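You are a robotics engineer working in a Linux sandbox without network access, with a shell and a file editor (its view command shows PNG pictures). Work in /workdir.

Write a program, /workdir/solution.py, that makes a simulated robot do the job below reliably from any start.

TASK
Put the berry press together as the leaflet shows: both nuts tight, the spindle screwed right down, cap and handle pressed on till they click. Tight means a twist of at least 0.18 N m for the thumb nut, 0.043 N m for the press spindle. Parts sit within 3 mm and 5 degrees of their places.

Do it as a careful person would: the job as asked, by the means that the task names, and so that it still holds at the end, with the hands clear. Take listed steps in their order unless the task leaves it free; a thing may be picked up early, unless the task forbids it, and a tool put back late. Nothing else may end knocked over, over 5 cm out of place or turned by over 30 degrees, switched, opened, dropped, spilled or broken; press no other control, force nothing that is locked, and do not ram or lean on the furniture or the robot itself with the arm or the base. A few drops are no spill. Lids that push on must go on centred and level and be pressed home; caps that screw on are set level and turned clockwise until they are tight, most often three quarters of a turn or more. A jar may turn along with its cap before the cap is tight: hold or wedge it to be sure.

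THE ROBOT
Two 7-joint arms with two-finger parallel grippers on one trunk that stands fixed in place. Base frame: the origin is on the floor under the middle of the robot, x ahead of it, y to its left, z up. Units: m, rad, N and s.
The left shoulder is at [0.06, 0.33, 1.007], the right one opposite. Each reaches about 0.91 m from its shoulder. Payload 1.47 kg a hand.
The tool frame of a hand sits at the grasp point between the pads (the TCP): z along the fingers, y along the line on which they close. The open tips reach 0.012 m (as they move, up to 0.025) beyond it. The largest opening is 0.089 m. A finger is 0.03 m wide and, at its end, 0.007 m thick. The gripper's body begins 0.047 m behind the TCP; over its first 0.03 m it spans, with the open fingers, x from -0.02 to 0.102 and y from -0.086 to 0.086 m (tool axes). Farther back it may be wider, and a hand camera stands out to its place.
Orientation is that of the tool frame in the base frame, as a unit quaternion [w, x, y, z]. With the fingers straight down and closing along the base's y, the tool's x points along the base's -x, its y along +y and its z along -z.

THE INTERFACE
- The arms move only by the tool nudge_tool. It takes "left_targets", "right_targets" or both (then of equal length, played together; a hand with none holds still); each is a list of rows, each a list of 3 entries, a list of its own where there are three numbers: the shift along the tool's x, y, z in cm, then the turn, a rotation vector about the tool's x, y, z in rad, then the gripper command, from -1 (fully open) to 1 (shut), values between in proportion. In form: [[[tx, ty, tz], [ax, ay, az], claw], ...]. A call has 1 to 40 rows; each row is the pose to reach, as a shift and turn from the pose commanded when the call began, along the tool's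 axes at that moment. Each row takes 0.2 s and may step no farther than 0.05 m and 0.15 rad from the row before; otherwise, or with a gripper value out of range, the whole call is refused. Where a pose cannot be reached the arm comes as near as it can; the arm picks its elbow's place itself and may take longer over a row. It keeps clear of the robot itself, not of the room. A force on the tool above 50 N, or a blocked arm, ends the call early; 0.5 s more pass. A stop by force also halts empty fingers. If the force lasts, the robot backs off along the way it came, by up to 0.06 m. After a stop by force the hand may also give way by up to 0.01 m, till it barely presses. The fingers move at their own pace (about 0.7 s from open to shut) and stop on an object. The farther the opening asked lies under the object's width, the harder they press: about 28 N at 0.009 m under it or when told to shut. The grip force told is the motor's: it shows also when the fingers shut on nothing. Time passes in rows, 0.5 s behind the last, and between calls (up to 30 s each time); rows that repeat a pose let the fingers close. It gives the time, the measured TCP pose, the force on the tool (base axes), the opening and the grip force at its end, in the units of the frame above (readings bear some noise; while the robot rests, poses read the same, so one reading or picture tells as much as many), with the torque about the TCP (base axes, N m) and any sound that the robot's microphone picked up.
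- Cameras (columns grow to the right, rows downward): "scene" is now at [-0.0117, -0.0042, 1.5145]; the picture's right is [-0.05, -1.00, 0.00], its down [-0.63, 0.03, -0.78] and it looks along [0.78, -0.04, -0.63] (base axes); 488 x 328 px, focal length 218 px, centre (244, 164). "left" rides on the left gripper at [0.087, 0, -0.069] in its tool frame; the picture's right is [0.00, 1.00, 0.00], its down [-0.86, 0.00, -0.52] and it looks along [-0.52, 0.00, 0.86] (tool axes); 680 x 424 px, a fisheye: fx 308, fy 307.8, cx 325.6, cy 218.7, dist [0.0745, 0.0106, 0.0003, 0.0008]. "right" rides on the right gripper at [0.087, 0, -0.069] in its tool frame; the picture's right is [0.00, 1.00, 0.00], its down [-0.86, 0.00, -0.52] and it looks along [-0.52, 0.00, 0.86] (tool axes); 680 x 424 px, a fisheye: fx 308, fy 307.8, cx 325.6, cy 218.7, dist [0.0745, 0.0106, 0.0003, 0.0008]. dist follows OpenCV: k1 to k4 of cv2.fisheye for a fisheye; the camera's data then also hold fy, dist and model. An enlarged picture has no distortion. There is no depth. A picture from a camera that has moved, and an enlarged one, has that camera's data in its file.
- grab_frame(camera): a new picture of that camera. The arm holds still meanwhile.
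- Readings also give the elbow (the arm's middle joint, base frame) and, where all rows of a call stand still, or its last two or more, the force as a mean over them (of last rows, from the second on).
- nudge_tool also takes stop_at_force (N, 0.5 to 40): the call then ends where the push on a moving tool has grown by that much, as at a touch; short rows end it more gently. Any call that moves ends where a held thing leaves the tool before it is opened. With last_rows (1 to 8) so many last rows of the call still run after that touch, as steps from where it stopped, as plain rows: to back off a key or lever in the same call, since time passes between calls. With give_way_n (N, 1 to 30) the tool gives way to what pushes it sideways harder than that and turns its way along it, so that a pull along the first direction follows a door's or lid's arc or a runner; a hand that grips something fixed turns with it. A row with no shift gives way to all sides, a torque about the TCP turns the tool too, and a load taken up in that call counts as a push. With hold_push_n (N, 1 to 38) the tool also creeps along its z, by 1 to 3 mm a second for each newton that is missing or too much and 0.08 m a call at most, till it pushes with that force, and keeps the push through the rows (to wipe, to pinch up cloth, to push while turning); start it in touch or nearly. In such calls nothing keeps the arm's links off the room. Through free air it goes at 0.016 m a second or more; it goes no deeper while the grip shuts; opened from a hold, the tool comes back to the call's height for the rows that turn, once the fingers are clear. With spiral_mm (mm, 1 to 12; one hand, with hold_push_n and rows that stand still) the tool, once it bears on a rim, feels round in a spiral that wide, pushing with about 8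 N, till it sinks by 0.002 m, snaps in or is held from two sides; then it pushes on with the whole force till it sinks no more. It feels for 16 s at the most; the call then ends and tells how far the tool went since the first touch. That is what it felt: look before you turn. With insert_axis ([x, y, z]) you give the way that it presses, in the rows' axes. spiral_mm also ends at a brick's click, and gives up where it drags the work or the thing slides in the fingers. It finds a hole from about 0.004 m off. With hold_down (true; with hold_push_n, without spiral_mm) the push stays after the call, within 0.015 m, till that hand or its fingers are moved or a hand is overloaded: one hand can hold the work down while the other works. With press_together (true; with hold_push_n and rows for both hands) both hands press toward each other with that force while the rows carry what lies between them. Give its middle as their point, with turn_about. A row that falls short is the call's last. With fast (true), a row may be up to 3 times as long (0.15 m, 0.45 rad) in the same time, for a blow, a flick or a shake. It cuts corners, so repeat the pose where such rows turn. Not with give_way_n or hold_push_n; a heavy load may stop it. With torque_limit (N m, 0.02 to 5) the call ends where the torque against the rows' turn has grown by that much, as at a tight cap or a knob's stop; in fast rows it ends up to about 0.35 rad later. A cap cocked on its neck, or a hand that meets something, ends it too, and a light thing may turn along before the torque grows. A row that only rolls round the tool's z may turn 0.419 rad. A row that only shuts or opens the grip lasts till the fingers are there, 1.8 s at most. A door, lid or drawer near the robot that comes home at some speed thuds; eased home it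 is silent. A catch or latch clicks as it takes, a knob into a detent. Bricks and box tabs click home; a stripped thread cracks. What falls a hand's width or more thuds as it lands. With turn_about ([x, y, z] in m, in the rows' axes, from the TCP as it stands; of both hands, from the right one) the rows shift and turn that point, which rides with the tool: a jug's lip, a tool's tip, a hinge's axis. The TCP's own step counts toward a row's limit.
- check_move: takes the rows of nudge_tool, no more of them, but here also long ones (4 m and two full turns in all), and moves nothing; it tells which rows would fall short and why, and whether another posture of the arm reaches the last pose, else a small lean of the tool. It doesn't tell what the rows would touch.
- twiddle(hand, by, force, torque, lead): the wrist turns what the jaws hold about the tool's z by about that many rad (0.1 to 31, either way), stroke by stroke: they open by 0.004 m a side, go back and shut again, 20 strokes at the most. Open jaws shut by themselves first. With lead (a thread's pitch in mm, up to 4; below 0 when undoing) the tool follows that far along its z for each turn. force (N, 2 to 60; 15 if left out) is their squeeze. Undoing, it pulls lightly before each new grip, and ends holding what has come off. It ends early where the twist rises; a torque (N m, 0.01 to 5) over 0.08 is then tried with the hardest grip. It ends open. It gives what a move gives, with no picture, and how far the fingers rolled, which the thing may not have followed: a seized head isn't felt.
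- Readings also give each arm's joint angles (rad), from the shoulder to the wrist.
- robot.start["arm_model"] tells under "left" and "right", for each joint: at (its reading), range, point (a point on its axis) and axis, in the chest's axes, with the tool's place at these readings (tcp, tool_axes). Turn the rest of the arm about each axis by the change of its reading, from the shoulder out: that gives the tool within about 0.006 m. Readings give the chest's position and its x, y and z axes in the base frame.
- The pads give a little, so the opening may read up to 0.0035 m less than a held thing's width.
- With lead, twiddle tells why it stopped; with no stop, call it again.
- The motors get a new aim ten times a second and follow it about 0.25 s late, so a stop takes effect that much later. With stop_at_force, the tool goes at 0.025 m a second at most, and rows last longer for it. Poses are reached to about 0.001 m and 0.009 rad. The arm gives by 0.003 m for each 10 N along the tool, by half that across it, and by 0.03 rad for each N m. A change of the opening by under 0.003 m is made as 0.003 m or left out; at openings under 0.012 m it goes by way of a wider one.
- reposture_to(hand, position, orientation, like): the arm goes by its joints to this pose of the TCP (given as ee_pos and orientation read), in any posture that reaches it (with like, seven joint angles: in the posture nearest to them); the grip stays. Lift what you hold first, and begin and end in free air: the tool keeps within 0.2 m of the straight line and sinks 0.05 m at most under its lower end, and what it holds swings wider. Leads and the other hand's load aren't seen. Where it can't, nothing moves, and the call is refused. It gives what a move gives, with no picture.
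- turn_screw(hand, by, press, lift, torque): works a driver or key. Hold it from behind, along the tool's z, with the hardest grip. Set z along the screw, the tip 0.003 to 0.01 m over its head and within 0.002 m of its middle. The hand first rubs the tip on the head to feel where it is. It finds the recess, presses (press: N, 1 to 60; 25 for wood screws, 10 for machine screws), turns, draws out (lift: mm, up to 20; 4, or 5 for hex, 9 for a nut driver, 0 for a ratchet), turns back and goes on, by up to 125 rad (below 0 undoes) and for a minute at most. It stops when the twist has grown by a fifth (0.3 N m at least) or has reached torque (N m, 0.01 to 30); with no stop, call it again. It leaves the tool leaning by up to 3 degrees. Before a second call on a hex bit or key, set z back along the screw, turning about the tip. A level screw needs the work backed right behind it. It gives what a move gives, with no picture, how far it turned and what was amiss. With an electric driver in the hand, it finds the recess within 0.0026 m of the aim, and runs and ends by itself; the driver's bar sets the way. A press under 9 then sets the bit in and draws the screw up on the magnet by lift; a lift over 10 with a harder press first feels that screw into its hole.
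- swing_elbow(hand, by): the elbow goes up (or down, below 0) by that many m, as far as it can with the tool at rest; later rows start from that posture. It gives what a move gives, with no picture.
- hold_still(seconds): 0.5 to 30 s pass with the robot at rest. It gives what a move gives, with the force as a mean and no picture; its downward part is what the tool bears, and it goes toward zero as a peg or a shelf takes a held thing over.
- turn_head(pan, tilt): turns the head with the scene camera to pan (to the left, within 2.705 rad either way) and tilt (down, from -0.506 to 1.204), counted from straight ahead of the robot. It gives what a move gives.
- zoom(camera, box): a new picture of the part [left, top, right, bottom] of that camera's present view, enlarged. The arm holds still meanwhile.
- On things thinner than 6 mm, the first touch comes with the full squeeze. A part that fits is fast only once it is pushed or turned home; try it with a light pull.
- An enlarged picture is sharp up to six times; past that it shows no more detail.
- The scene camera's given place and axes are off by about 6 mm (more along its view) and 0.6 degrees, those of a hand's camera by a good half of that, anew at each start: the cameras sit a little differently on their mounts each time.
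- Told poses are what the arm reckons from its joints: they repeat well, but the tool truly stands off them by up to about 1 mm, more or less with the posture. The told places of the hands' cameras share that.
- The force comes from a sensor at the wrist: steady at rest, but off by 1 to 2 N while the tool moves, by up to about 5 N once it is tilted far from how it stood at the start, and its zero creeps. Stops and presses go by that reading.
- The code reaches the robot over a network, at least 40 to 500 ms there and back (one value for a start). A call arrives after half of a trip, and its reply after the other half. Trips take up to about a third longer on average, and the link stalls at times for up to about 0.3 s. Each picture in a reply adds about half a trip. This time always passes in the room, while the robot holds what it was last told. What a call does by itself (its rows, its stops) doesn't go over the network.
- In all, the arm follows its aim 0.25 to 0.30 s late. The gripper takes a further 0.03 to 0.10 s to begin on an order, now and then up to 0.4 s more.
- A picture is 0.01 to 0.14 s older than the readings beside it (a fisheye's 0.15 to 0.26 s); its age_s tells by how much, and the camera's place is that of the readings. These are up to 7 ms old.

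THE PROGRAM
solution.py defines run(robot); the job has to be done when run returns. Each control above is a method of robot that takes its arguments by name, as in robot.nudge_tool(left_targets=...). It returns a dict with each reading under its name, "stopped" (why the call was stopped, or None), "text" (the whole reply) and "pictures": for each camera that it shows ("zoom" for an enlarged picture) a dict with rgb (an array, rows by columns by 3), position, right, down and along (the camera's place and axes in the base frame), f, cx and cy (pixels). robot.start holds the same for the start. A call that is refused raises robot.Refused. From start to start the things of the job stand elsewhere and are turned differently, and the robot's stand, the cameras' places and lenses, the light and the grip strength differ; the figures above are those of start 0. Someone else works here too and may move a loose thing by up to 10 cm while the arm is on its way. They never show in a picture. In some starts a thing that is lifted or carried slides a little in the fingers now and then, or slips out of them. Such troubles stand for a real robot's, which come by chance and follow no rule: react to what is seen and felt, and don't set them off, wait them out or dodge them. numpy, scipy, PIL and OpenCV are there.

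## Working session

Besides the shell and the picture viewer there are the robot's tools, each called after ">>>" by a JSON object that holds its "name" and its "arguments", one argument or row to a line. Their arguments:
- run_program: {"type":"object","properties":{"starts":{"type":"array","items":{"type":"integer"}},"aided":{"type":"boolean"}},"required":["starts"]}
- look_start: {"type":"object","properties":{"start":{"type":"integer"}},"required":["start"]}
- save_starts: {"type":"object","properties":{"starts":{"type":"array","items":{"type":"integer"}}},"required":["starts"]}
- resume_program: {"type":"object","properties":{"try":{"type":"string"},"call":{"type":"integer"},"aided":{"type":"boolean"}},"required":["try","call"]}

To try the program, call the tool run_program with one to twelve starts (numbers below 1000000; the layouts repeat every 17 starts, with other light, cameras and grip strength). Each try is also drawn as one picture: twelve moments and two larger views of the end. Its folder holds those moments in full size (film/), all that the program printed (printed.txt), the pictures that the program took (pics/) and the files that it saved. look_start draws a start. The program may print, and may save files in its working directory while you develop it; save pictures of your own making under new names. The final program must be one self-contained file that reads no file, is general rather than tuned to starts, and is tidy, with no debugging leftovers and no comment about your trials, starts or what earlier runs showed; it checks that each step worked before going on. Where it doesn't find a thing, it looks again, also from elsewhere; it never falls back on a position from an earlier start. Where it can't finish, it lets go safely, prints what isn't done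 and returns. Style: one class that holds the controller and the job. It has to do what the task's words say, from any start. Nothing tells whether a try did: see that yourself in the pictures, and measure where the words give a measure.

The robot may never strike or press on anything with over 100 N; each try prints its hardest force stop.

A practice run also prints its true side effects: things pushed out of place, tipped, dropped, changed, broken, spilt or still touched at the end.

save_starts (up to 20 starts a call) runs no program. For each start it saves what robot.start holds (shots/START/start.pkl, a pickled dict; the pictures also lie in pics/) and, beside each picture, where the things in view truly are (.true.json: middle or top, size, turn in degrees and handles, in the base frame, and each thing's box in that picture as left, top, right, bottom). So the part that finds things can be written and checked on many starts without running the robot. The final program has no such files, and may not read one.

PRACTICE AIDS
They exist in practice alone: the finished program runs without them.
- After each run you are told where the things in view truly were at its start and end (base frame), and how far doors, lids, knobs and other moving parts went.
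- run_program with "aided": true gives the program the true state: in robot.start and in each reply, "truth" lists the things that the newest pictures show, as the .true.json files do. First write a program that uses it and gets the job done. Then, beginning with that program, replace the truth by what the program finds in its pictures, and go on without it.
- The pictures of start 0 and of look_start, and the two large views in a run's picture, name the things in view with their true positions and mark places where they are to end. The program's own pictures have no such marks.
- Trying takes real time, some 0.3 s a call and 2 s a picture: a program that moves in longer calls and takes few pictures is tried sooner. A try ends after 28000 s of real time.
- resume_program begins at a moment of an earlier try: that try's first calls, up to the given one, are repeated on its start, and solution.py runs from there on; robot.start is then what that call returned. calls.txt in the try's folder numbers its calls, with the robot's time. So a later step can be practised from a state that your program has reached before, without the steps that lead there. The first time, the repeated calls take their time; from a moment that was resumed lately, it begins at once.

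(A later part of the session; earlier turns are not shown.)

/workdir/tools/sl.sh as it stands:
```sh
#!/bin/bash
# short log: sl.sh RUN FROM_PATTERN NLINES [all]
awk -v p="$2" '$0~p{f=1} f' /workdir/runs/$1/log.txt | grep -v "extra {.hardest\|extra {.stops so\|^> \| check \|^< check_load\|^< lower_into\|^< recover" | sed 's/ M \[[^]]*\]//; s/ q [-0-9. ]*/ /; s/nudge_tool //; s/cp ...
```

```bash
cd /workdir; cat dev/p6_job.py
```

```text
    def room_at(self, points, *without, avoid=()):
        """How far, seen from above, each point lies from all things and from the table's edge."""
        taken = spatial.cKDTree(np.vstack([self.cloud(*without), *avoid])[:, :2])
        return np.minimum(taken.query(points[..., :2], distance_upper_bound=0.1)[0], self.inside_top(points))

    def touch_table(self):
        """Feels the table's height with the fingertips, at a free spot near the pan."""
        hand, cloud = self.hand, self.cloud()
        spots = np.mgrid[0.3:0.8:0.02, -0.6:0.6:0.02, 0:1].reshape(3, -1).T + UP * self.table
        spots = spots[self.room_at(spots) > 0.045]
        poses = np.array([upright(spot + UP * (fingertip(0) + 0.018), bearing(hand, spot)) for spot in spots])
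        costs = strain(hand, poses, 0, self.table) + np.linalg.norm(spots - self.things["pan"][:3, 3], axis=1)
        for T in poses[np.argsort(costs)[:np.isfinite(costs).sum()]]:
            if self.clearance(hand, T, 0, cloud) > 0.019:
                self.gap[hand] = 0
                self.travel(T)
                if self.feel(moved(T, -UP * 0.035), 2.5, step=0.002):
                    self.table = self.tool()[2, 3] - fingertip(0)
                    self.move(moved(T, UP * 0.02))
                    return
        raise RuntimeError("the table was not felt")

    def calibrate(self, hand):
        """Finds how the camera sits on the hand, from pictures of the pan with the wrist rolled four ways.

        Rolling tells nothing about the camera's own turn about the fingers, so that is left as it was built."""
        self.use(hand)
        self.touch_table()
        self.gap[hand], views, pan = WIDEST, [], self.things["pan"]
        above = drawn_in(hand, upright(pan[:3, 3] + UP * 0.28, 0), 0.95)[:3, 3]
        for roll in -2.2, -0.75, 0.75, 2.2:
            self.travel(upright(above, bearing(hand, above) + roll))
            views.append(self.look_at(apply(pan, ring(115, FLOOR)[:, :3]), 0.02))
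        bowls = [self.search("bowl", [view], self.table, ["pan"])[1] for view in views]
        if any(bowl is None for bowl in bowls):
            self.forget("pan")
            raise RuntimeError("the pan is not where it was seen")
        middle = np.mean([bowl[:3, 3] for bowl in bowls], axis=0)
        errors = [(middle - bowl[:3, 3]) @ view["tool"][:3, :3] for bowl, view in zip(bowls, views)]
        pan, mount = flat(*middle[:2], self.table, yaw_of(pan)), moved(self.mount[hand], np.mean(errors, axis=0))
        for reach in 6 * MM, 4 * MM, 2 * MM, 1.5 * MM:
            def poses(x):
                return moved(mount, x[:3], x[3:6]), moved(pan, (*x[6:8], 0), x[8:])

            def seen_as(x, view):
                camera, thing = poses(x)
                return inv(view["tool"] @ camera) @ thing

            spread = [0.004, 0.004, 0.004, 0.007, 0.007, 1e-5, 0.01, 0.01, 0.003, 0.003, 0.03]
            x, support = align(MODELS["pan"], views, seen_as, spread, reach, lambda view: view["fingers"])
            mount, pan = poses(x)
        log('    calibrated', hand, '%.2f' % support)
        if support < 0.6:
            self.forget("pan")
            raise RuntimeError(f"the {hand} camera could not be calibrated")
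        self.mount[hand], self.things["pan"] = mount, flat(*pan[:2, 3], self.table, yaw_of(pan))

    def refine(self, views):
        """Fits all things anew to older views, now that the cameras' places are known."""
        for view in views:
            view["T"] = view["tool"] @ self.mount[view["camera"]]
        for name in [name for name in self.things if name != "pan" and name not in self.hosts]:
            shape, T = "full rack" if name == "rack" else name, resting(kind_of(name), self.things[name], self.table)
            for reach in 8 * MM, 3 * MM:
                T, _ = self.fit(shape, T, views, reach, lift=0.5 * MM, without=self.family(name))
            self.note(name, T)

    # ------------------------------------------------------------ keeping track of things

    def locate(self, name, reach=4 * MM):
        """Looks closely at a thing and brings its pose up to date; gives False if it had to be searched for."""
        kind, known = kind_of(name), self.things[name]
        view = self.look_at(self.points_of(name), reach + 0.008)
        lift = 1.5 * MM if name in ("pan", "yoke", "hoop") else 0.3 * MM
        tilt = 0.04 if name == "spindle" and name in self.hosts else 0.004
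        if name != "pan" and name not in self.hosts and norm(resting(kind, known, self.table) - known) < 6 * MM:
            known, tilt = resting(kind, known, self.table), 1e-4
        shifts = [0 * UP] + [heading(k * np.pi / 3) * share * reach for share in (0.6, 1.7) for k in range(6)]
        best = 0.0, None
        for shift, degrees in itertools.product(shifts, (0, 20, -20) if kind == "nut" else (0,)):
            T = self.fit(name, moved(known @ at(degrees=degrees), shift), [view], reach, lift, tilt)[0]
            T, support = self.fit(name, T, [view], 1.5 * MM, lift, tilt)
            best = max(best, (support - 5 * norm(shift), T), key=lambda fit: fit[0])
            if best[0] > 0.72:
                break
        log('    locate', name, '%.2f' % best[0])
        doubts = self.doubts.pop(name, 0)
        if best[0] > 0.42 - 0.07 * min(doubts, 2):
            self.note(name, best[1])
            return True
        self.lost[name], self.doubts[name] = known[:3, 3], doubts + 1
        self.look_for(name)
        return False

    def circle(self, point, radius):
        """Pictures, from three sides, of all that lies within the radius of a point."""
        self.use(self.hand if self.load else "left" if point[1] > 0 else "right")
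        if not self.load:
            self.gap[self.hand] = WIDEST
        views, cloud = [], self.cloud()
        for yaw in bearing(self.hand, point) + np.array([-2.0, 0.0, 2.0]):
            for height in np.arange(0.06 + 1.15 * radius, 0.4, 0.03):
                T = drawn_in(self.hand, upright(point + max(radius - 0.14, 0) * heading(yaw) + UP * height, yaw), 0.95)
                camera = T @ MOUNT
                aim = swing(camera[:3, :3] @ (0, -0.9 * radius, 1), unit(point - camera[:3, 3]))
                T = drawn_in(self.hand, moved(T, turn=aim))
                if self.clearance(self.hand, T, WIDEST, cloud, self.carried()) > 0.025:
                    break
            self.travel(T)
            views.append(self.look_at(point + radius * np.vstack([camera[:3, :2].T, -camera[:3, :2].T])))
        return views

    def look_for(self, name):
        """Searches for a lost thing: where it should be, round about there, and then all over the table."""
        last = self.lost[name][:2]
        spots = sorted(itertools.product((0.5, 0.72), (-0.45, -0.15, 0.15, 0.45)), key=lambda spot: norm(spot - last))
        found = name in self.things and self.find_closely(name)
        for spot in last, *spots:
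            if found:
                break
            views = self.circle(np.array([*spot, self.table + 0.03]), 0.22)
            if name in ("pan", "rack", "block"):
                found = self.spot_stand(name, views)
            else:
                self.forget(name)
                if kind_of(name) in STANDS:
                    self.spot_stand(STANDS[kind_of(name)][0], views)
                found = self.find_part(name, views, 0.01) and self.find_closely(name)
        if not found:
            raise LookupError(f"the {name} was not found")
        del self.lost[name]

    def find_closely(self, name):
        if kind_of(name) not in SEATS or len(self.family(name)) > 1:
            return False
        points = self.points_of(name)
        middle = points.mean(0)
        return self.find_part(name, self.circle(middle, np.linalg.norm(points - middle, axis=1).max() + 0.02), 0.022)

    def find_part(self, name, views, least):
        """Searches the views for a part that may lie anyhow; gives whether it was found."""
        kind, before, rng = kind_of(name), self.forget(name), np.random.default_rng(int(self.reading["t"]))
        padding = 0.25 * len(views) * (len(MODELS[kind]["edges"]) + len(MODELS[kind]["limbs"]))
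        for view in views:
            self.prepare(view)
            top = slab(900, 900, -20, 0, inv(view["T"]) @ flat(0.6, 0, self.table), "table")
            weigh(view, self.covers(view) + [top], paints_of(kind), self.inside_top)

        def shown(T):
            return evidence(kind, views, T[None, :3, :3], T[None, :3, 3], 400)[0]

        def rated(T, bonus=1.0, lift=3 * MM, tilt=0.15, host=None):
            for reach in 4 * MM, 2 * MM:
                T, support = self.fit(name, T, views, reach, lift, tilt, 0.15, padding=padding)
            sunk = max((resting(kind, T, self.table) - T)[2, 3], 0) / (2 * MM)
            return bonus * support ** 2 * shown(T) / (1 + sunk ** 2), T, host

        def best(count):
            return [T for _, T, _ in sorted(found, key=lambda option: -option[0])[:count]]

        found = [rated(T) for T in hunt(kind, views, rng)[:16] + [before] * (before is not None)]
        for count in 4, 4, 3, 2, 2, 1:
            found += [rated(jolted(kind, T, rng)) for T in best(count) for _ in range(4)]
        free = best(1)[0]
        lying = [turned_about_middle(kind, settled(kind, free, rest, self.table), UP * np.radians(degrees))
                 for rest, period in RESTS[kind] for degrees in range(0, period or 1, 30)]
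        found += [rated(T, 1.25, 0.2 * MM, 1e-4) for T in lying if shown(T) > 0.5 * shown(free)]
        for host, seats, _ in [places[kind] for places in (STANDS, SEATS) if kind in places]:
            found += [rated(T, 1.4, 1.5 * MM, 0.02, host) for T in self.vacant(name, host, seats)]
        merit, T, host = max(found, key=lambda option: option[0])
        log('    find part', name, '%.3f' % merit, host, show(T), 'free %.3f' % max(option[0] for option in found[:80]))
        if merit > least:
            self.things[name] = T
            if host:
                self.hosts[name] = host
        return merit > least

    def check_load(self, held):
        """Looks whether the part still sits in the fingers as it was gripped, and allows for a slide or a swing."""
        name, camera, down = self.load[0], inv(self.mount[self.hand]), -self.tool()[2, :3]
        pivot = at(z=17) @ pose(turn=(0, np.arctan2(down[0], down[2]), 0))
        view = self.look_at(apply(self.tool() @ held, surface(kind_of(name))[:200, :3]), 0.018)
        covers = self.covers(dict(view, load=[]))

        def slid(x):
            return pivot @ pose(x[:3], x[3:]) @ inv(pivot) @ held

        def fitted(slide, swung, freedom, penalty):
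            """Only the numbers that have the freedom are taken over; the others take up the grip's small errors."""
            x, spread = np.array([0, 0, slide, 0, swung, 0]), np.maximum(freedom, [0.3 * MM] * 3 + [0.005] * 3)
            for reach in max(1.5 * MM, 1.5 * freedom[2]), 1.5 * MM:
                step, support = align(MODELS[kind_of(name)], [view], lambda step, _: camera @ slid(x + step), spread, reach,
                                      lambda _: covers)
                x = x + step
            log('    load', penalty, rel(pose(x[:3], x[3:])), '%.2f' % support)
            return support - penalty, slid(x * (np.array(freedom) > 0))

        fits = [fitted(0, 0, [0] * 6, 0)]
        if fits[0][0] < 0.8:
            fits += [fitted(slide * MM, 0, [0, 0, 2 * MM, 0, 0, 0], 0.08) for slide in (3, 6, 10)]
        if max(fit[0] for fit in fits) < 0.45:
            fits += [fitted(slide * MM, swung, [MM, 0, 3 * MM, 0, 0.1, 0], 0.22)
                     for slide in (0, 7) for swung in (-0.4, -0.2, -0.07, 0.07, 0.2, 0.4)]
        self.load = name, max(fits, key=lambda fit: fit[0])[1]

    # ------------------------------------------------------------ taking and setting down

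    def reaches(self, hand, ways):
        """Asks the robot whether the hand gets through these poses."""
        self.use(hand)
        try:
            reply = self.call("check_move", **self.rows(self.route(ways, 0.3, 0.7, dwell=0)[:40]))
        except self.robot.Refused:
            return False
        return "short" not in reply["text"]

    def fits_in(self, hand, T, opening, cloud):
        """Whether the open hand has room at T and on its way there."""
        ways = T, backed(T, 0.03), drawn_in(hand, backed(T, 0.06), 0.985)
        return all(self.clearance(hand, way, opening, cloud) > 2.5 * MM for way in ways)

    def plans(self, name, goals, final, rise):
        """Ways to take a part to one of the goals in one grip, the easiest first."""
        kind, cloud = kind_of(name), self.cloud(name)
        starts, options, found = turned(self.things[name], SYMMETRY[kind]), [], []
        if kind == "stave":
            starts = np.vstack([starts, starts @ at(z=95) @ UPSIDE_DOWN])
        for hand, (grip, width, cost) in itertools.product(SHOULDERS, grips(kind, final)):
            taking = strain(hand, starts @ grip, width + ROOM, self.table)
            if taking.min() < np.inf:
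                setting = strain(hand, goals @ grip, width + ROOM, self.table, rise)
                setting += np.linspace(0, 0.3, len(goals)) * (not final)
                cost += 0.1 * (hand != self.hand)
                options.append((cost + taking.min() + setting.min(), cost, hand, grip, width, taking, setting))

        def easiest(poses, costs):
            for index in np.argsort(costs)[:min(np.isfinite(costs).sum(), 14)]:
                if self.fits_in(hand, poses[index] @ grip, width + ROOM, cloud):
                    return poses[index], costs[index]
            return None, np.inf

        for least, cost, hand, grip, width, taking, setting in sorted(options, key=lambda option: option[0])[:400]:
            found.sort(key=lambda plan: plan[0])
            while found and found[0][0] <= least:
                yield found.pop(0)[1:]
            if least < np.inf:
                start, taken = easiest(starts, taking)
                goal, set_down = easiest(goals, setting) if start is not None else (None, np.inf)
                if goal is not None:
                    found.append((cost + taken + set_down, hand, start, grip, width, goal))
        yield from (plan[1:] for plan in sorted(found, key=lambda plan: plan[0]))

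    def take(self, name, goals, final, depth=0.0):
        """Grips a part in a way that suits one of the goals; gives that goal, or None if no grip does."""
        for hand, start, grip, width, goal in itertools.islice(self.plans(name, goals, final, depth + 0.02), 12):
            over = [drawn_in(hand, moved(T @ grip, UP * 0.1)) for T in (start, goal)]
            if self.reaches(hand, [over[0], start @ grip, *over, moved(goal @ grip, UP * (depth + 0.005)), goal @ grip]):
                self.things[name] = start
                self.grip(name, grip, width)
                return goal
        return None

    def grip(self, name, grip, width):
        self.gap[self.hand], before = width + ROOM, self.things[name]
< truncated lines 266-323 >
...the yoke on one of its two studs
                self.play([self.tool()] * 3, hold_push_n=7, spiral_mm=2 + attempt, insert_axis=(-self.tool()[2, :3]).tolist())
                if seated(5):
                    return
            self.lift((tool_for(depth + 0.015) - self.tool())[2, 3])
        raise RuntimeError(f"the {name} did not go into its place")

    def deliver(self, goal, host, depth):
        """Sets the part in the hand down at the goal, on the table or in a host; one that may roll is looked at again."""
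        name, held = self.load
        if host:
            self.lower_into(host, inv(self.things[host]) @ goal, depth)
        else:
            self.travel(moved(goal @ inv(held), UP * 0.03))
            self.check_load(held)
            self.move(moved(goal @ inv(self.load[1]), UP * 0.01), step=0.01)
            self.feel(moved(goal @ inv(self.load[1]), -UP * 0.012), 3, step=0.002)
        self.let_go(host)
        self.things[name] = moved(goal, (self.things[name] - goal)[:3, 3] * [1, 1, 0])
        if self.tool()[2, 2] > -0.9:
            self.park()
        if abs(goal[2, 2]) < 0.99:
            self.lost[name] = goal[:3, 3]
            self.look_for(name)

    def places_for(self, name, rest, period, avoid=()):
        """Poses in which the part can lie on the table that way with room around it, and that room."""
        rest = resting(kind_of(name), moved(rest, -rest[:3, 3]), self.table)
        turns = [flat(yaw=yaw) @ rest for yaw in np.radians(range(0, period or 1, 30))]
        spots = np.mgrid[0.3:0.8:0.025, -0.55:0.55:0.025, 0:1].reshape(3, -1).T
        points = np.array([apply(T, surface(kind_of(name))[:50, :3]) for T in turns])
        rooms = self.room_at(points[:, None] + spots[:, None], name, avoid=avoid).min(-1)
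        return [(moved(turns[turn], spots[spot]), min(rooms[turn, spot], 0.06)) for turn, spot in np.argwhere(rooms > 0.02)]

    def carry(self, name, places, host=None, depth=0.0):
        """Carries a part to one of the places, in whatever grip; gives whether there was one."""
        goals = [goal for T in places for goal in alike(kind_of(name), T)]
        goal = self.take(name, np.array(goals), False, depth) if goals else None
        if goal is not None:
            self.lift(0.04)
            self.deliver(goal, host, depth)
        return goal is not None

    def handiest(self, name, places, goals, final):
        """Those of the places (pairs of pose and room) from which one grip takes the part to a goal, the best first."""
        kind = kind_of(name)
        places = [(T, room) for T, room in places
                  if all(norm((T - other)[:3, 3]) + 0.05 * norm((T - other)[:3, 2]) > 0.04 for other in self.awkward)]
        if not places or not len(goals):
            return []
        poses, costs = np.array([alike(kind, T) for T, _ in places]), np.inf
        goals = np.vstack([alike(kind, T) for T in goals])
        for hand, (grip, width, cost) in itertools.product(SHOULDERS, grips(kind, final)):
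            cost += strain(hand, goals @ grip, width + ROOM, self.table, 0.02).min()
            if cost < np.inf:
                costs = np.minimum(costs, cost + strain(hand, poses.reshape(-1, 4, 4) @ grip, width + ROOM, self.table))
        costs = np.broadcast_to(costs, poses[..., 0, 0].size).reshape(len(places), -1).min(1)
        costs = costs - [10 * room for _, room in places]
        return [places[index][0] for index in np.argsort(costs)[:min(np.isfinite(costs).sum(), 150)]]

    def stage(self, name, goals):
        """Moves a part one step nearer to where a hand can take it in a grip that suits the goals.

        Best is a hole that holds it upright, then upright on the table; else it is laid so that it can be stood up."""
        kind, onward = kind_of(name), []
        self.awkward.append(self.things[name])
        for host, seats, depth in dict(stave=[STANDS["stave"]], spindle=[SEATS["spindle"], STANDS["spindle"]]).get(kind, []):
            places = self.handiest(name, [(T, 0) for T in self.vacant(name, host, seats)], goals, True)
            if self.carry(name, places, host, depth * MM):
                return
            onward += places
        for rest, period in sorted(RESTS[kind], key=lambda rest: -rest[0][2, 2]):
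            final = rest[2, 2] > 0.99
            places = self.handiest(name, self.places_for(name, rest, period), goals if final else onward, final)
            if self.carry(name, places):
                return
            onward += places[::10]
        propped = self.things[name][2, 3] > resting(kind, self.things[name], self.table)[2, 3] + 2 * MM
        if not (self.turn_over(name) or propped and self.move_aside(name, []) or self.make_room(name)):
            raise RuntimeError(f"no grip was found on the {name}")

    def turn_over(self, name):
        """Sets a part upright by passing it from hand to hand; gives whether there was a way."""
        kind, tried = kind_of(name), []
        raised = turned(moved(self.things[name], UP * 0.03), SYMMETRY[kind])
        for hand, start, grip, width, _ in self.plans(name, raised, False, 0.02):
            if any(norm(grip - other) < 0.004 for giver, other in tried if giver == hand):
                continue
            tried.append((hand, grip))
            found = meeting(kind, hand, grip, width, self.table)
            over = drawn_in(hand, moved(start @ grip, UP * 0.1))
            if found and self.reaches(hand, [over, start @ grip, drawn_in(hand, moved(over, UP * 0.28)), found[2] @ grip]):
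                self.things[name] = start
                self.grip(name, grip, width)
                self.lift(0.04)
                self.hand_over(*found)
                self.put_away()
                return True
        return False

    def hand_over(self, grip, width, place):
        """Holds the part out at that place, and takes it over with the other hand."""
        name, held = self.load
        self.travel(drawn_in(self.hand, moved(self.tool(), UP * (place - self.tool())[2, 3])))
        self.move(place @ inv(held))
        self.check_load(held)
        holder, giving = (self.hand, self.load, self.span), placed(finger_solids(self.span) + HAND_BODY, self.tool())
        self.things[name] = self.tool() @ self.load[1]
        self.hand, self.load = OTHER[self.hand], None
        try:
            self.gap[self.hand], before = width + ROOM, backed(self.things[name] @ grip, 0.06)
            self.move(moved(before, SHOULDERS[self.hand] * [0, 0.4, 0]), before)
            view = self.look_at(self.points_of(name), 0.015)
            view["fingers"] += placed(giving, inv(view["T"]))
            for reach in max(0.12 * np.ptp(self.points_of(name), axis=0).max(), 4 * MM), 4 * MM, 1.5 * MM:
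                self.things[name] = self.fit(name, self.things[name], [view], reach, reach, 0.05, 0.05)[0]
            self.close_on(name, width, self.things[name] @ grip)
            holder = self.hand, self.load, self.span
        finally:
            self.forget(name)
            self.hand, self.load = OTHER[holder[0]], None
            self.set_fingers(self.opening() + ROOM)
            clear = backed(self.tool(), 0.06)
            self.move(clear, moved(clear, SHOULDERS[self.hand] * [0, 0.4, 0]), step=0.02)
            self.park()
            self.hand, self.load, self.span = holder
            self.move(upright(self.tool()[:3, 3], coordinates(self.hand, self.tool())[3]))

    def make_room(self, name):
        """Moves away the nearest thing that may keep the hands from a part; gives whether there was one."""
        points = self.points_of(name)
        surround = [points + 0.05 * heading(angle) for angle in np.radians(range(0, 360, 60))]
        gaps = {other: distance(points, placed(MODELS[kind_of(other)]["solids"], T)).min() for other, T in self.things.items()
                if other != name and kind_of(other) in SEATS and len(self.family(other)) == 1
                and (not self.in_place(other) or other in STAVES and not self.in_place("hoop"))}
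        for other in sorted([other for other in gaps if gaps[other] < 0.06], key=gaps.get):
            host, seats, depth = STANDS.get(kind_of(other), (None, [], 0))
            free = [T for T in self.vacant(other, host, seats) if np.linalg.norm(points - T[:3, 3], axis=1).min() > 0.07]
            if self.carry(other, free, host, depth * MM) or self.move_aside(other, surround):
                return True
        return False

    def move_aside(self, name, avoid):
        """Carries a part to a free place near by, away from the points to avoid; gives whether there was one."""
        rest, period = max(RESTS[kind_of(name)], key=lambda rest: rest[0][2, :3] @ self.things[name][2, :3])
        places = self.places_for(name, rest, period, avoid)
        places.sort(key=lambda place: norm((place[0] - self.things[name])[:3, 3]) - 8 * place[1])
        return self.carry(name, [T for T, _ in places[:40]])

    def put_away(self):
        """Sets the part in the hand down again, in its stand or on a free part of the table."""
        (name, held), cloud = self.load, self.cloud()
        host, seats, depth = STANDS.get(kind_of(name), (None, [], 0))
        options = [(0.0, T, host, depth * MM) for T in self.vacant(name, host, seats)]
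        for number, (rest, period) in enumerate(RESTS[kind_of(name)]):
            options += [(1 + number - 10 * room + norm((T - self.tool())[:2, 3]), T, None, 0)
                        for T, room in self.places_for(name, rest, period)]
        options = sorted(options, key=lambda option: option[0])
        for _, T, host, depth in options:
            goals = turned(T, SYMMETRY[kind_of(name)] or 30)
            costs = strain(self.hand, goals @ inv(held), self.span + ROOM, self.table)
            if costs.min() < np.inf and self.fits_in(self.hand, goals[costs.argmin()] @ inv(held), self.span + ROOM, cloud):
                return self.deliver(goals[costs.argmin()], host, depth)
        raise RuntimeError(f"there is no room to set the {name} down")

    # ------------------------------------------------------------ bringing the pan within reach

    def shortfall(self, pan):
        """By how much the arms are too short for the work on a pan that stands there."""
        def lack(hand, place):
            return max(stretch(hand, upright((pan @ place)[:3, 3], 0)) - 0.965, 0) * (UPPER_ARM + FOREARM)

        staves = max(lack("left", at(degrees=45 * k) @ at(SLOT, 0, 215)) for k in range(8))
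        nuts = sum(min(lack(hand, at(side * POST, 0, 260)) for hand in SHOULDERS) for side in (1, -1))
        return staves + nuts + lack("right", at(z=305))

    def wall_grips(self):
        """For each way that the pan can be pulled, a hand and its pose with the fingers astride a slot's outer wall."""
        pan, cloud, found = self.things["pan"], self.cloud(), []
        cloud = cloud[cloud[:, 2] > pan[2, 3] + 0.08]
        for slot in SLOTS:
            poses = turned(pan @ slot @ at(7.4, 0, 3, 90), 180) @ DOWN @ at(z=-25)
            options = [(cost, hand, T) for hand in SHOULDERS for cost, T in zip(strain(hand, poses, ROOM, self.table), poses)]
            for cost, hand, T in sorted(options, key=lambda option: option[0]):
                if cost < np.inf and self.clearance(hand, T, ROOM, cloud) > 3 * MM:
                    found.append((yaw_of(pan @ slot), cost, hand, T))
                    break
        return found

    def best_pull(self):
        """The straight pull that does most good: the hand, its grip, the shift, and the loose parts in the way."""
        pan, best = self.things["pan"], None
        trees = {name: spatial.cKDTree(apply(T, surface(kind_of(name))[:, :3])[:, :2]) for name, T in self.things.items()
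                 if name != "pan" and name not in self.hosts}
        body, feet = self.points_of("pan")[:, :2], apply(pan, ring(110, 0, count=12)[:, :3])
        body = np.vstack([body, apply(pan, ring(116, 0, count=8, arc=(-22.5, 337.5))[:, :3])[:, :2]])
        rims, now = self.wall_grips(), {name: tree.query(body)[0].min() for name, tree in trees.items()}

        for way in np.radians(range(0, 360, 6)):
            near = [(abs(wrap(way - rim[0])) * 2 + 0.3 * rim[1], *rim[2:]) for rim in rims if abs(wrap(way - rim[0])) < 0.4]
            blocking = set()
            for length in np.arange(0.01, 0.25, 0.01) if near else ():
                effort, hand, grip = min(near, key=lambda rim: rim[0])
                shift = heading(way) * length
                ahead = np.vstack([body, apply(grip, [(x, y, 0) for x in (-0.015, 0.015) for y in (-0.014, 0.014)])[:, :2]])
                rooms = {name: tree.query(ahead + shift[:2])[0].min() for name, tree in trees.items()}
                blocking |= {name for name in rooms if rooms[name] < min(0.018, now[name] - MM)}
                if blocking & {"rack", "block", "leaflet"} or self.inside_top(feet + shift).min() < 0.02:
                    break
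                crowding = sum(max(0.045 - rooms[name], 0) for name in rooms if name not in blocking)
                cost = 60 * self.shortfall(moved(pan, shift)) + 0.3 * effort + length + 0.4 * len(blocking) + 8 * crowding
                if cost < (best[0] if best else 60 * (self.shortfall(pan) - 2 * MM)):
                    best = cost, hand, grip, shift, set(blocking)
        return best and best[1:]

    def pull_pan(self, hand, grip, shift):
        self.use(hand)
        self.gap[hand], grip = 0.008, inv(self.things["pan"]) @ grip
        self.travel(drawn_in(hand, backed(self.things["pan"] @ grip, 0.07)))
        if not self.locate("pan"):
            raise RuntimeError("the pan is not where it was seen")
        T = self.things["pan"] @ grip
        self.move(backed(T, 0.025), step=0.02)
        self.feel(T, 5)
        self.set_fingers(0)
        start, self.lost["pan"] = self.tool(), self.things["pan"][:3, 3]
        self.move(moved(start, unit(shift) * 0.01), step=0.004)
        give = moved(start, unit(shift) * 0.01)[:3, 3] - self.tool()[:3, 3]
        try:
            self.move(moved(start, unit(shift) * 0.01), moved(start, shift), step=0.006)
        finally:
            self.move(moved(self.tool(), -give), step=0.004)
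            self.note("pan", moved(self.things["pan"], (self.tool() - start)[:3, 3] * [1, 1, 0]))
            self.set_fingers(0.008)
            self.move(backed(self.tool(), 0.07), step=0.02)
        del self.lost["pan"]
        self.locate("pan", 8 * MM)

    def bring_pan_near(self):
        for _ in range(3):
            pull = self.best_pull()
            if not pull:
                return
            hand, grip, shift, blocking = pull
            way = [self.points_of("pan") + share * shift for share in (0.5, 1, 1.3)]
            for name in blocking:
                if not self.move_aside(name, way):
                    raise RuntimeError(f"the {name} could not be moved out of the pan's way")
            self.pull_pan(hand, grip, shift)
```

```bash
cd /workdir; sed -n 262,326p dev/p6_job.py; cat dev/p7_steps.py
```

```text
        return None

    def grip(self, name, grip, width):
        self.gap[self.hand], before = width + ROOM, self.things[name]
        self.travel(drawn_in(self.hand, backed(before @ grip, 0.06), 0.985))
        if not self.locate(name):
            raise RuntimeError(f"the {name} is not where it was seen")
        now = self.things[name]
        self.close_on(name, width, moved(before, (now - before)[:3, 3], UP * yaw_of(now @ inv(before))) @ grip)

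    def close_on(self, name, width, T):
        self.move(backed(T, 0.03), step=0.02)
        self.feel(T, 5, step=0.005)
        arrived = norm(self.tool()[:3, 3] - T[:3, 3]) < 2.5 * MM
        if arrived:
            self.set_fingers(0)
        if not (arrived and max(width - 4.5 * MM, 1.5 * MM) < self.opening() < width + 3 * MM):
            self.lost[name] = self.things[name][:3, 3]
            self.set_fingers(width + ROOM)
            raise RuntimeError(f"the fingers did not close on the {name}")
        self.load = name, moved(inv(T) @ self.forget(name), (inv(self.tool()) @ T)[:3, 3] * [1, 0, 1])
        self.span = self.opening()

    def lift(self, height):
        """Raises the part in the hand; one that jams is let go rather than forced."""
        name = self.load[0]
        if self.feel(drawn_in(self.hand, moved(self.tool(), UP * height), 0.995), 18, step=0.005):
            self.let_go()
            self.lost[name] = self.things[name][:3, 3]
            raise RuntimeError(f"the {name} is stuck")

    def let_go(self, host=None):
        name, held = self.load
        self.things[name], self.load = self.tool() @ held, None
        if host:
            self.hosts[name] = host
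        self.set_fingers(self.span + ROOM + 2 * MM)
        self.move(drawn_in(self.hand, backed(self.tool(), 0.05), 0.99), step=0.02)

    def lower_into(self, host, seat, depth):
        """Lowers the part in the hand to its seat, a pose in the host's frame, feeling round for it if it catches."""
        name, held = self.load

        def tool_for(rise):
            return moved(self.things[host] @ seat @ inv(self.load[1]), UP * rise)

        def seated(force):
            touched = self.feel(tool_for(-0.008 - 0.0005 * force), force, step=0.002)
            log('OFF', self.load[0], touched, rel(inv(self.things[host] @ seat) @ self.tool() @ self.load[1]))
            return (self.tool() - tool_for(0))[2, 3] < np.clip(0.4 * depth, 3.5 * MM, 8 * MM)

        for attempt in range(4):
            self.travel(drawn_in(self.hand, tool_for(depth + 0.018), 0.99))
            self.check_load(held)
            if not self.locate(host):
                continue
            self.move(tool_for(depth + 0.013), tool_for(depth + 0.007), step=0.01)
            if norm((self.tool() - tool_for(0))[:2, 3]) > 3 * MM:
                break
            if seated(4) or seated(8):
                return
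            if attempt and name != "yoke":      # circling would only cock the yoke on one of its two studs
                self.play([self.tool()] * 3, hold_push_n=7, spiral_mm=2 + attempt, insert_axis=(-self.tool()[2, :3]).tolist())
                if seated(5):
                    return

    # ------------------------------------------------------------ the steps of the leaflet

    def insert(self, name):
        """Fetches a part and lowers it to a free seat, unless it is there, and keeps hold of it; gives the seat's pose."""
        host, seats, depth = SEATS[kind_of(name)]
        for _ in range(5):
            there, free = self.in_place(name), self.vacant(name, host, seats)
            if there:
                nearest = min(free, key=lambda T: norm((T - self.things[name])[:2, 3]))
                free = [moved(nearest, UP * (self.things[name] - nearest)[2, 3])]
            goals = np.vstack([turned(T, SYMMETRY[kind_of(name)]) for T in free])
            goal = self.take(name, goals, True, 0 if there else depth * MM)
            if goal is not None:
                seat = inv(self.things[host]) @ goal
                if there:
                    self.move(moved(self.tool(), (goal - self.tool())[:3, 3] * [1, 1, 0]), step=0.002)
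                else:
                    self.lift(0.04)
                    self.lower_into(host, seat, depth * MM)
                return self.things[host] @ seat
            if there:
                break
            self.stage(name, free)
        raise RuntimeError(f"no grip on the {name} suits its place")

    def confirm(self, name, seat):
        """Looks whether a part that has been let go sits in its seat."""
        self.things[name] = seat
        view = self.look_at(self.points_of(name), 0.012)
        T, support = self.fit(name, seat, [view], 3 * MM, lift=2 * MM, tilt=0.02)
        log('CONFIRM', name, rel(inv(seat) @ T), '%.2f' % support)
        if support < 0.25 or norm((T - seat)[:3, 3]) > 4 * MM:
            self.lost[name] = self.forget(name)[:3, 3]
            raise RuntimeError(f"the {name} is not in its place")

    def in_place(self, name):
        return self.hosts.get(name) == SEATS[kind_of(name)][0]

    def put_in(self, name):
        if not self.in_place(name):
            seat = self.insert(name)
            self.let_go(SEATS[kind_of(name)][0])
            self.confirm(name, seat)

    def put_staves_in(self, count):
        """Puts staves in until so many are: stray ones before those in the rack, and of these the nearest."""
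        while sum(map(self.in_place, STAVES)) < count:
            self.put_in(min(STAVES, key=lambda name: (self.in_place(name), name in self.hosts,
                                                      norm(self.things[name][:3, 3] - SHOULDERS["left"]))))

    def touch_top(self, name):
        """Sets the shut fingertips on the middle of a part's top; gives the height of that in the pan."""
        top = self.things[name][:3, 3] + UP * (surface(kind_of(name))[:, 2].max() + fingertip(0))
        hand = min(SHOULDERS, key=lambda hand: max(stretch(hand, upright(top, 0)), 0.98) + 0.001 * (hand != self.hand))
        self.use(hand)
        self.gap[hand], T = 0, upright(top, bearing(hand, top))
        self.travel(moved(T, UP * 0.02))
        self.move(moved(T, UP * 0.009), step=0.01)
        if not self.feel(moved(T, -UP * 0.012), 3, step=0.002):
            self.lost[name] = self.forget(name)[:3, 3]
            raise RuntimeError(f"the {name} is not in its place")
        return self.tool()[2, 3] - fingertip(0) - self.things["pan"][2, 3]

    def press_on(self, name):
        """Puts a part on and presses it straight down, ever harder, until it clicks."""
        if not self.in_place(name):
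            self.sounds = []
            self.put_in(name)
        self.touch_top(name)
        rest, pushed = self.force(), np.zeros(3)
        for _ in range(16):
            force = self.force() - rest
            if force[2] > 41 or "snap" in self.sounds and force[2] > 12:
                break
            step = np.clip(force * 0.5 * MM, -2 * MM, 2 * MM) * [1, 1, 0] - UP * 2.5 * MM
            pushed += step
            self.move(moved(self.tool(), step))
        self.move(moved(self.tool(), -pushed), moved(self.tool(), UP * 0.02 - pushed), step=0.005)
        log('TOP', name, [sound for sound in self.sounds if sound])
        if "snap" not in self.sounds:
            raise RuntimeError(f"the {name} did not click")

    def catch_thread(self, name, lead):
        """Turns the part in the hand under a light, yielding push, and tries with a light pull whether it has caught."""
        turns = np.arange(0.14, min(2.65, 2.9 + self.roll()), 0.14)
        self.play([self.tool() @ flat(z=lead * MM * turn / (2 * np.pi), yaw=turn) for turn in turns],
                  hold_push_n=5, give_way_n=1.5, torque_limit=0.2)
        before = self.tool()
        self.feel(moved(before, UP * 0.014), 5, step=0.002)
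        log('CATCH', name, rel(inv(before) @ self.tool()), show(before @ DOWN))
        if (self.tool() - before)[2, 3] > 3 * MM:
            raise RuntimeError(f"the {name} did not catch its thread")

    def screw_on(self, name):
        """Sets a screw on its thread and turns it until it is tight and right down."""
        (host, _, _), (lead, torque, height) = SEATS[kind_of(name)], THREADS[kind_of(name)]
        started, seat = self.in_place(name), self.insert(name)
        if name in NUTS and not started:    # a nut that only sits on its stud falls off when the fingers open
            self.catch_thread(name, lead)
        self.things[name], self.hosts[name], self.load = seat, host, None
        for _ in range(6):
            stopped = self.call("twiddle", hand=self.hand, by=25, lead=lead, force=15, torque=torque)["stopped"]
            if stopped:
                break
        self.gap[self.hand] = self.opening()
        self.move(drawn_in(self.hand, backed(self.tool(), 0.05), 0.99), step=0.02)
        self.things[name][2, 3] = self.things["pan"][2, 3] + height * MM
        rise = self.touch_top(name) - surface(kind_of(name))[:, 2].max() - height * MM
        log('RISE', name, '%.1f' % (rise * 1000), stopped)
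        self.things[name][2, 3] += rise
        self.move(moved(self.tool(), UP * 0.02), step=0.01)
        if rise > 3 * MM or "twist" not in (stopped or ""):
            raise RuntimeError(f"the {name} is not screwed down tight")

    def get_ready(self):
        views = self.survey()
        self.calibrate("right")
        self.calibrate("left")
        self.refine(views)
        self.lost = {name: self.things["pan"][:3, 3] for name in [*NUTS, *SEATS, "block"]
                     if name not in self.things and name not in ("stave", "nut")}

    def steps(self):
        yield "look over the table", self.get_ready
        yield "bring the pan within reach", self.bring_pan_near
        yield "put the sieve in", functools.partial(self.put_in, "sieve")
        for count, name in enumerate(STAVES, 1):
            yield f"put {name} in", functools.partial(self.put_staves_in, count)
        for name in "hoop", "ram":
            yield f"put the {name} in", functools.partial(self.put_in, name)
        yield "press the cap on", functools.partial(self.press_on, "cap")
        yield "put the yoke on", functools.partial(self.put_in, "yoke")
        for name in NUTS:
            yield f"screw {name} on", functools.partial(self.screw_on, name)
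        yield "screw the spindle down", functools.partial(self.screw_on, "spindle")
        yield "press the handle on", functools.partial(self.press_on, "handle")

    # ------------------------------------------------------------ seeing it through

    def recover(self):
        """After a mishap: gets the hand clear and empty, and finds what is lost."""
        if self.load:
            self.lift(0.04)
            self.put_away()
        elif self.tool()[2, 3] < 1.05:
            self.set_fingers(max(self.gap[self.hand], self.opening() + 4 * MM))
            self.feel(drawn_in(self.hand, backed(self.tool(), 0.04), 0.99), 12)

    def persist(self, step):
        """Does a step, and tries again after a mishap; gives whether it got done."""
        patience = 10
        while patience > 0:
            try:
                if patience < 10:
                    self.recover()
                for name in list(self.lost):
                    self.look_for(name)
                step()
                return True
            except Exception as trouble:
                print(f"Trouble: {trouble}"[:160])
                log(traceback.format_exc() if not isinstance(trouble, RuntimeError) else '')
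                patience -= 1 if isinstance(trouble, (RuntimeError, self.robot.Refused)) else 5
        return False

    def run(self):
        steps = self.steps()
        for words, step in steps:
            if not self.persist(step):
                print("Not done:", ", ".join([words] + [words for words, _ in steps]))
                self.lost = {}
                self.persist(self.recover)
                break
        else:
            print("The berry press is together.")
        self.lost = {}
        self.persist(self.park)
```

```bash
cd /workdir; cat runs/040_start112/printed.txt | head -40; tools/sl.sh 040_start112 "" 150
```

```text
Trouble: the right camera could not be calibrated
Trouble: the stave 8 is not where it was seen
Trouble: no grip was found on the nut 2
Trouble: no grip was found on the nut 2
Trouble: no grip was found on the nut 2
Trouble: no grip was found on the nut 2
Trouble: no grip was found on the nut 2
Trouble: no grip was found on the nut 2
Trouble: no grip was found on the nut 2
Trouble: no grip was found on the nut 2
Trouble: no grip was found on the nut 2
Trouble: no grip was found on the nut 2
GAVE UP at screw nut 2 on
t 941 calls 355 cpu 1090
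===== look over the table
  #4 picture 0 left f=386
  #6 picture 1 left f=386
  #8 t=20 reposture_to left n=0 {'position': [0.42, 0.46199999999999997, 1.097], 'orientation': [0, 1, 0, 0], 'like': [-0.35, -0.3, 0.0, 2.0, 0.0, 1.5, -0.35]} pos [420.2, 461.4, 1096.9] F [
  #10 picture 2 right f=386
  #12 picture 3 right f=386
    spot stand rack 0.33 [582.3 312.2 742.1 yaw 166.4 tilt 0.0]
    spot stand block 0.74 [593.0 -120.6 741.7 yaw 90.5 tilt 0.0]
    spot yoke 0.83 0.00 [831.0 -252.9 739.8 yaw 10.9 tilt 0.0]
    spot hoop 0.53 0.00 [417.2 130.6 741.7 yaw 0.0 tilt 0.0]
    spot ram 0.61 0.00 [430.6 317.1 740.7 yaw 0.0 tilt 0.0]
    spot cap 0.87 0.00 [455.0 -157.5 741.5 yaw 0.0 tilt 0.0]
    spot handle 0.45 0.00 [476.7 -281.9 742.4 yaw 106.7 tilt 0.0]
    spot nut 1 0.66 0.00 [618.8 -216.4 742.5 yaw 13.6 tilt 0.0]
    spot nut 2 0.63 0.00 [567.7 -373.8 743.7 yaw 12.2 tilt 0.0]
    spot sieve 0.71 0.00 [662.9 -362.3 741.0 yaw 0.0 tilt 0.0]
    spot spindle 0.54 0.00 [702.4 -30.6 746.6 yaw -100.6 tilt 82.7]
    spot handle 0.45 0.00 [476.7 -281.9 742.4 yaw 106.7 tilt 0.0]
< survey  pan [625.0 105.2 741.8 yaw -3.3 tilt 0.2] d ; leaflet [802.4 48.9 743.6 yaw 3.4 tilt 0.0] d ; rack [582.3 312.2 742.1 yaw 166.4 tilt 0.0] d ; stave 1 [629.9 381.1 747.7 yaw 166.4 t
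  #14 t=49 right n=18 {'sf': 2.5} pos [559.6, -20.6, 764.1] F [0.2, 0.1, 0.4] op 0.0 STOP row 13 (right hand): asked
  #17 picture 4 right f=686
  #19 picture 5 right f=561
  #21 picture 6 right f=563
  #23 picture 7 right f=686
    calibrated right 0.50
< calibrate FAILED RuntimeError('the right camera could not be calibrated')
PRINT Trouble: the right camera could not be calibrated

  #25 t=71 right n=11 {'sf': 12} pos [561.9, 56.3, 1061.8] F [0.1, 0.1, -0.2] op 88.8 
  #29 picture 8 left f=386
  #31 picture 9 left f=386
  #34 picture 10 right f=386
  #36 picture 11 right f=386
< survey  leaflet [802.7 49.0 743.4 yaw 3.4 tilt 0.0] d [0.22 0.03 -0.20 | -0.00 -0.00 -0.02]; pan [625.2 105.2 741.7 yaw -3.3 tilt 0.2] d 
  #38 t=100 right n=18 {'sf': 2.5} pos [559.7, -39.9, 764.1] F [0.0, -0.1, 0.7] op 0.0 STOP row 11 (right hand): asked
  #41 picture 12 right f=683
  #43 picture 13 right f=565
  #45 picture 14 right f=560
  #47 picture 15 right f=686
    calibrated right 0.92
< calibrate  pan [626.0 102.6 739.6 yaw -3.4 tilt 0.0] d [0.79 -2.55 -2.09 | -0.16 -0.11 -0.10]
  #49 t=127 reposture_to right n=0 {'position': [0.42, -0.46199999999999997, 1.097], 'orientation': [0, 1, 0, 0], 'like': [-0.35, -0.3, 0.0, 2.0, 0.0, 1.5, -0.35]} pos [420.1, -462.0, 1097.1
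  #51 t=134 left n=18 {'sf': 2.5} pos [679.8, 240.5, 764.4] F [0.2, 0.0, 0.1] op 0.0 STOP row 11 (left hand): asked
  #54 picture 16 left f=611
  #56 picture 17 left f=609
  #58 picture 18 left f=611
  #60 picture 19 left f=611
    calibrated left 0.92
< calibrate  pan [626.6 103.0 739.9 yaw -3.4 tilt 0.0] d [0.67 0.43 0.30 | 0.00 0.00 -0.01]
< refine  leaflet [803.2 48.3 741.8 yaw 3.2 tilt 0.0] d [0.54 -0.68 -1.63 | -0.00 0.00 -0.19]; rack [583.4 309.8 740.5 yaw 166.4 tilt 0.0] d [1.11 -2.42 -1.56 | -0.00 -0.00 -0.00]; block [59
CHECKPOINT 60 look over the table t=150 cpu 37
===== bring the pan within reach
  #63 picture 20 left f=736
    locate hoop 0.89
< locate True hoop [419.5 127.8 739.9 yaw 150.0 tilt 0.0] d [0.66 -1.25 -0.48 | -0.00 -0.00 -0.00]
  #65 t=170 left n=6 {'sf': 5} pos [390.9, 78.9, 784.2] F [-0.3, -0.5, -0.3] op 14.5 
< take  held [0.36 -47.69 53.72 | -0.00 -179.27 16.18]
  #67 t=174 left n=9 {'sf': 18} pos [391.2, 78.7, 825.2] F [-0.3, -0.4, -1.7] op 4.8 
  #69 picture 21 left f=442
    load 0 [0.32 0.11 -0.12 | -0.15 -0.46 0.36] 0.86
  #71 t=179 left n=11 {'sf': 3} pos [396.9, 125.8, 784.2] F [-0.3, -0.3, -0.5] op 4.8 STOP row 7 (left hand): asked
< let_go  hoop [425.8 174.5 740.0 yaw 150.0 tilt 0.4] d 
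  #75 picture 22 left f=326
    locate pan 0.94
< locate True pan [627.0 102.7 740.3 yaw -3.3 tilt 0.1] d [0.38 -0.30 0.42 | -0.01 -0.05 0.09]
  #77 t=189 left n=7 {'sf': 5} pos [600.0, 46.2, 829.5] F [-0.6, 0.0, 0.4] op 8.0 STOP row 7 (left hand): asked
  #84 picture 23 left f=311
    locate pan 0.95
< locate True pan [589.5 50.9 739.7 yaw -2.8 tilt 0.1] d [1.45 -0.78 -0.67 | 0.05 0.02 0.53]
< pull_pan  pan [589.5 50.9 739.7 yaw -2.8 tilt 0.1] d [-37.17 -52.18 -0.25 | 0.04 -0.03 0.62]
CHECKPOINT 84 bring the pan within reach t=200 cpu 44
===== put the sieve in
  #88 picture 24 right f=1702
    locate sieve 0.84
< locate True sieve [663.3 -363.0 739.5 yaw 0.0 tilt 0.0] d [0.31 0.08 -0.24 | -0.00 0.00 0.00]
  #90 t=211 right n=7 {'sf': 5} pos [662.9, -362.7, 791.5] F [0.1, 0.0, 0.4] op 24.8 
< take  held [0.12 0.00 52.24 | 180.00 0.00 0.00]
  #92 t=215 right n=9 {'sf': 18} pos [663.3, -363.0, 832.0] F [0.0, 0.0, 0.0] op 15.5 
  #94 picture 25 right f=1079
    load 0 [-0.15 -0.05 0.23 | -0.30 -0.44 0.00] 0.75
    load 0.08 [-0.31 -0.05 0.39 | -0.31 -0.42 0.00] 0.75
    load 0.08 [-0.05 0.09 6.50 | -0.03 -0.04 0.00] 0.26
    load 0.08 [0.06 0.03 10.46 | -0.24 0.04 0.00] 0.37
  #95 picture 26 right f=158
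    locate pan 0.91
< locate True pan [589.0 51.3 739.2 yaw -2.9 tilt 0.2] d [-0.46 0.39 -0.44 | -0.16 0.13 -0.12]
  #97 t=222 right n=16 {'sf': 4} pos [584.1, -48.9, 846.4] F [0.1, -0.1, 0.2] op 15.5 STOP row 8 (right hand): asked
OFF sieve True [-0.28 -0.32 10.73 | 0.14 0.19 0.21]
  #98 t=225 right n=12 {'sf': 8} pos [584.3, -49.0, 835.5] F [-0.3, -0.4, 0.8] op 15.5 STOP row 10 (right hand): asked
OFF sieve True [-0.02 -0.51 -0.17 | 0.11 0.08 0.21]
< let_go  sieve [584.2 -49.0 783.3 yaw 27.3 tilt 0.2] d 
  #101 picture 27 right f=1706
CONFIRM sieve [-0.17 -0.19 -0.20 | 0.30 0.42 -0.03] 0.84
CHECKPOINT 101 put the sieve in t=227 cpu 44
===== put stave 1 in
  #105 picture 28 left f=1368
    locate stave 8 0.06
  #107 picture 29 left f=900
  #109 picture 30 left f=895
  #111 picture 31 left f=901
    find part stave 8 0.000 None [516.8 242.2 758.5 yaw 175.3 tilt 84.4] free 0.000
  #113 picture 32 left f=520
  #115 picture 33 left f=522
  #117 picture 34 left f=525
    spot stand rack 0.73 [596.1 359.6 739.3 yaw 166.3 tilt 0.0]
    find part stave 8 0.204 rack [548.9 291.1 746.1 yaw 166.2 tilt 0.4] free 0.165
  #119 picture 35 left f=902
  #121 picture 36 left f=896
  #123 picture 37 left f=901
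    find part stave 8 0.166 rack [548.5 291.4 744.8 yaw 166.2 tilt 0.3] free 0.129
< look_for  rack [595.9 359.9 740.5 yaw 166.3 tilt 0.0] d [12.50 50.13 -0.07 | -0.00 -0.00 -0.06]; stave 8 [548.5 291.4 744.8 yaw 166.2 tilt 0.3] d [12.75 50.50 -1.30 | -0.39 -0.19 179.75]
< locate False rack [595.9 359.9 740.5 yaw 166.3 tilt 0.0] d [12.50 50.13 -0.07 | -0.00 -0.00 -0.06]; stave 8 [548.5 291.4 744.8 yaw 166.2 tilt 0.3] d [12.75 50.50 -1.30 | -0.39 -0.19 179.75
< take FAILED RuntimeError('the stave 8 is not where it was seen')
PRINT Trouble: the stave 8 is not where it was seen

  #125 t=318 left n=10 {'sf': 12} pos [550.7, 289.7, 976.1] F [-0.4, -0.5, -0.5] op 88.8 
  #128 picture 38 left f=1349
    locate stave 8 0.88
< locate True stave 8 [548.5 291.4 745.0 yaw -13.5 tilt 0.2] d [-0.05 -0.01 0.20 | -0.13 0.06 0.35]
  #130 t=324 left n=6 {'sf': 5} pos [547.8, 291.6, 847.0] F [-0.3, -0.4, -0.3] op 18.5 
< take  held [-0.26 -0.00 102.07 | 127.22 127.22 0.19]
  #132 t=328 left n=9 {'sf': 18} pos [547.8, 291.7, 886.8] F [-0.3, -0.6, -1.0] op 10.1 
  #134 picture 39 left f=751
    load 0 [0.01 0.20 -0.11 | -0.09 -0.18 0.05] 0.83
  #135 picture 40 left f=330
    locate pan 0.93
< locate True pan [589.2 50.7 740.2 yaw -2.6 tilt 0.1] d [0.19 -0.56 0.96 | -0.01 -0.05 0.29]
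  #137 t=338 left n=20 {'sf': 4} pos [565.9, 1.3, 893.0] F [-0.4, -0.4, -0.6] op 10.1 STOP row 18 (left hand): asked
OFF stave 8 True [0.53 -0.22 -1.07 | -0.08 -0.16 0.17]
< let_go  stave 8 [565.5 0.8 790.9 yaw -115.0 tilt 0.3] d 
  #140 picture 41 left f=1267
CONFIRM stave 8 [0.25 0.45 -0.88 | 0.56 0.27 -0.15] 0.88
CHECKPOINT 140 put stave 1 in t=341 cpu 80
===== put stave 2 in
  #143 picture 42 left f=1360
    locate stave 7 0.94
< locate True stave 7 [560.7 342.4 746.0 yaw -13.6 tilt 0.1] d [0.20 0.74 -0.03 | 0.02 -0.07 0.02]
  #145 t=348 left n=6 {'sf': 5} pos [561.0, 342.6, 848.8] F [-0.2, -0.5, -0.4] op 18.1 
< take  held [-0.31 -0.00 102.57 | 127.26 127.26 -0.10]
  #147 t=352 left n=9 {'sf': 18} pos [560.7, 342.6, 888.9] F [-0.3, -0.6, -0.9] op 10.1 
  #149 picture 43 left f=755
    load 0 [-0.11 0.24 0.10 | 0.31 0.22 0.07] 0.76
    load 0.08 [-0.26 0.23 0.23 | 0.29 0.13 0.07] 0.77
    load 0.08 [-0.05 0.17 4.89 | 0.26 -0.02 0.04] 0.43
    load 0.08 [-0.02 0.15 9.86 | 0.26 -0.00 0.04] 0.33
  #150 picture 44 left f=334
    locate pan 0.93
< locate True pan [589.1 50.8 739.9 yaw -2.9 tilt 0.1] d [-0.10 0.07 -0.23 | 0.02 -0.05 -0.26]
  #152 t=364 left n=20 {'sf': 4} pos [537.5, 31.5, 894.4] F [-0.5, -0.6, 0.0] op 10.1 STOP row 17 (left hand): asked
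OFF stave 7 True [0.29 0.63 0.15 | -0.08 -0.02 -0.23]
```

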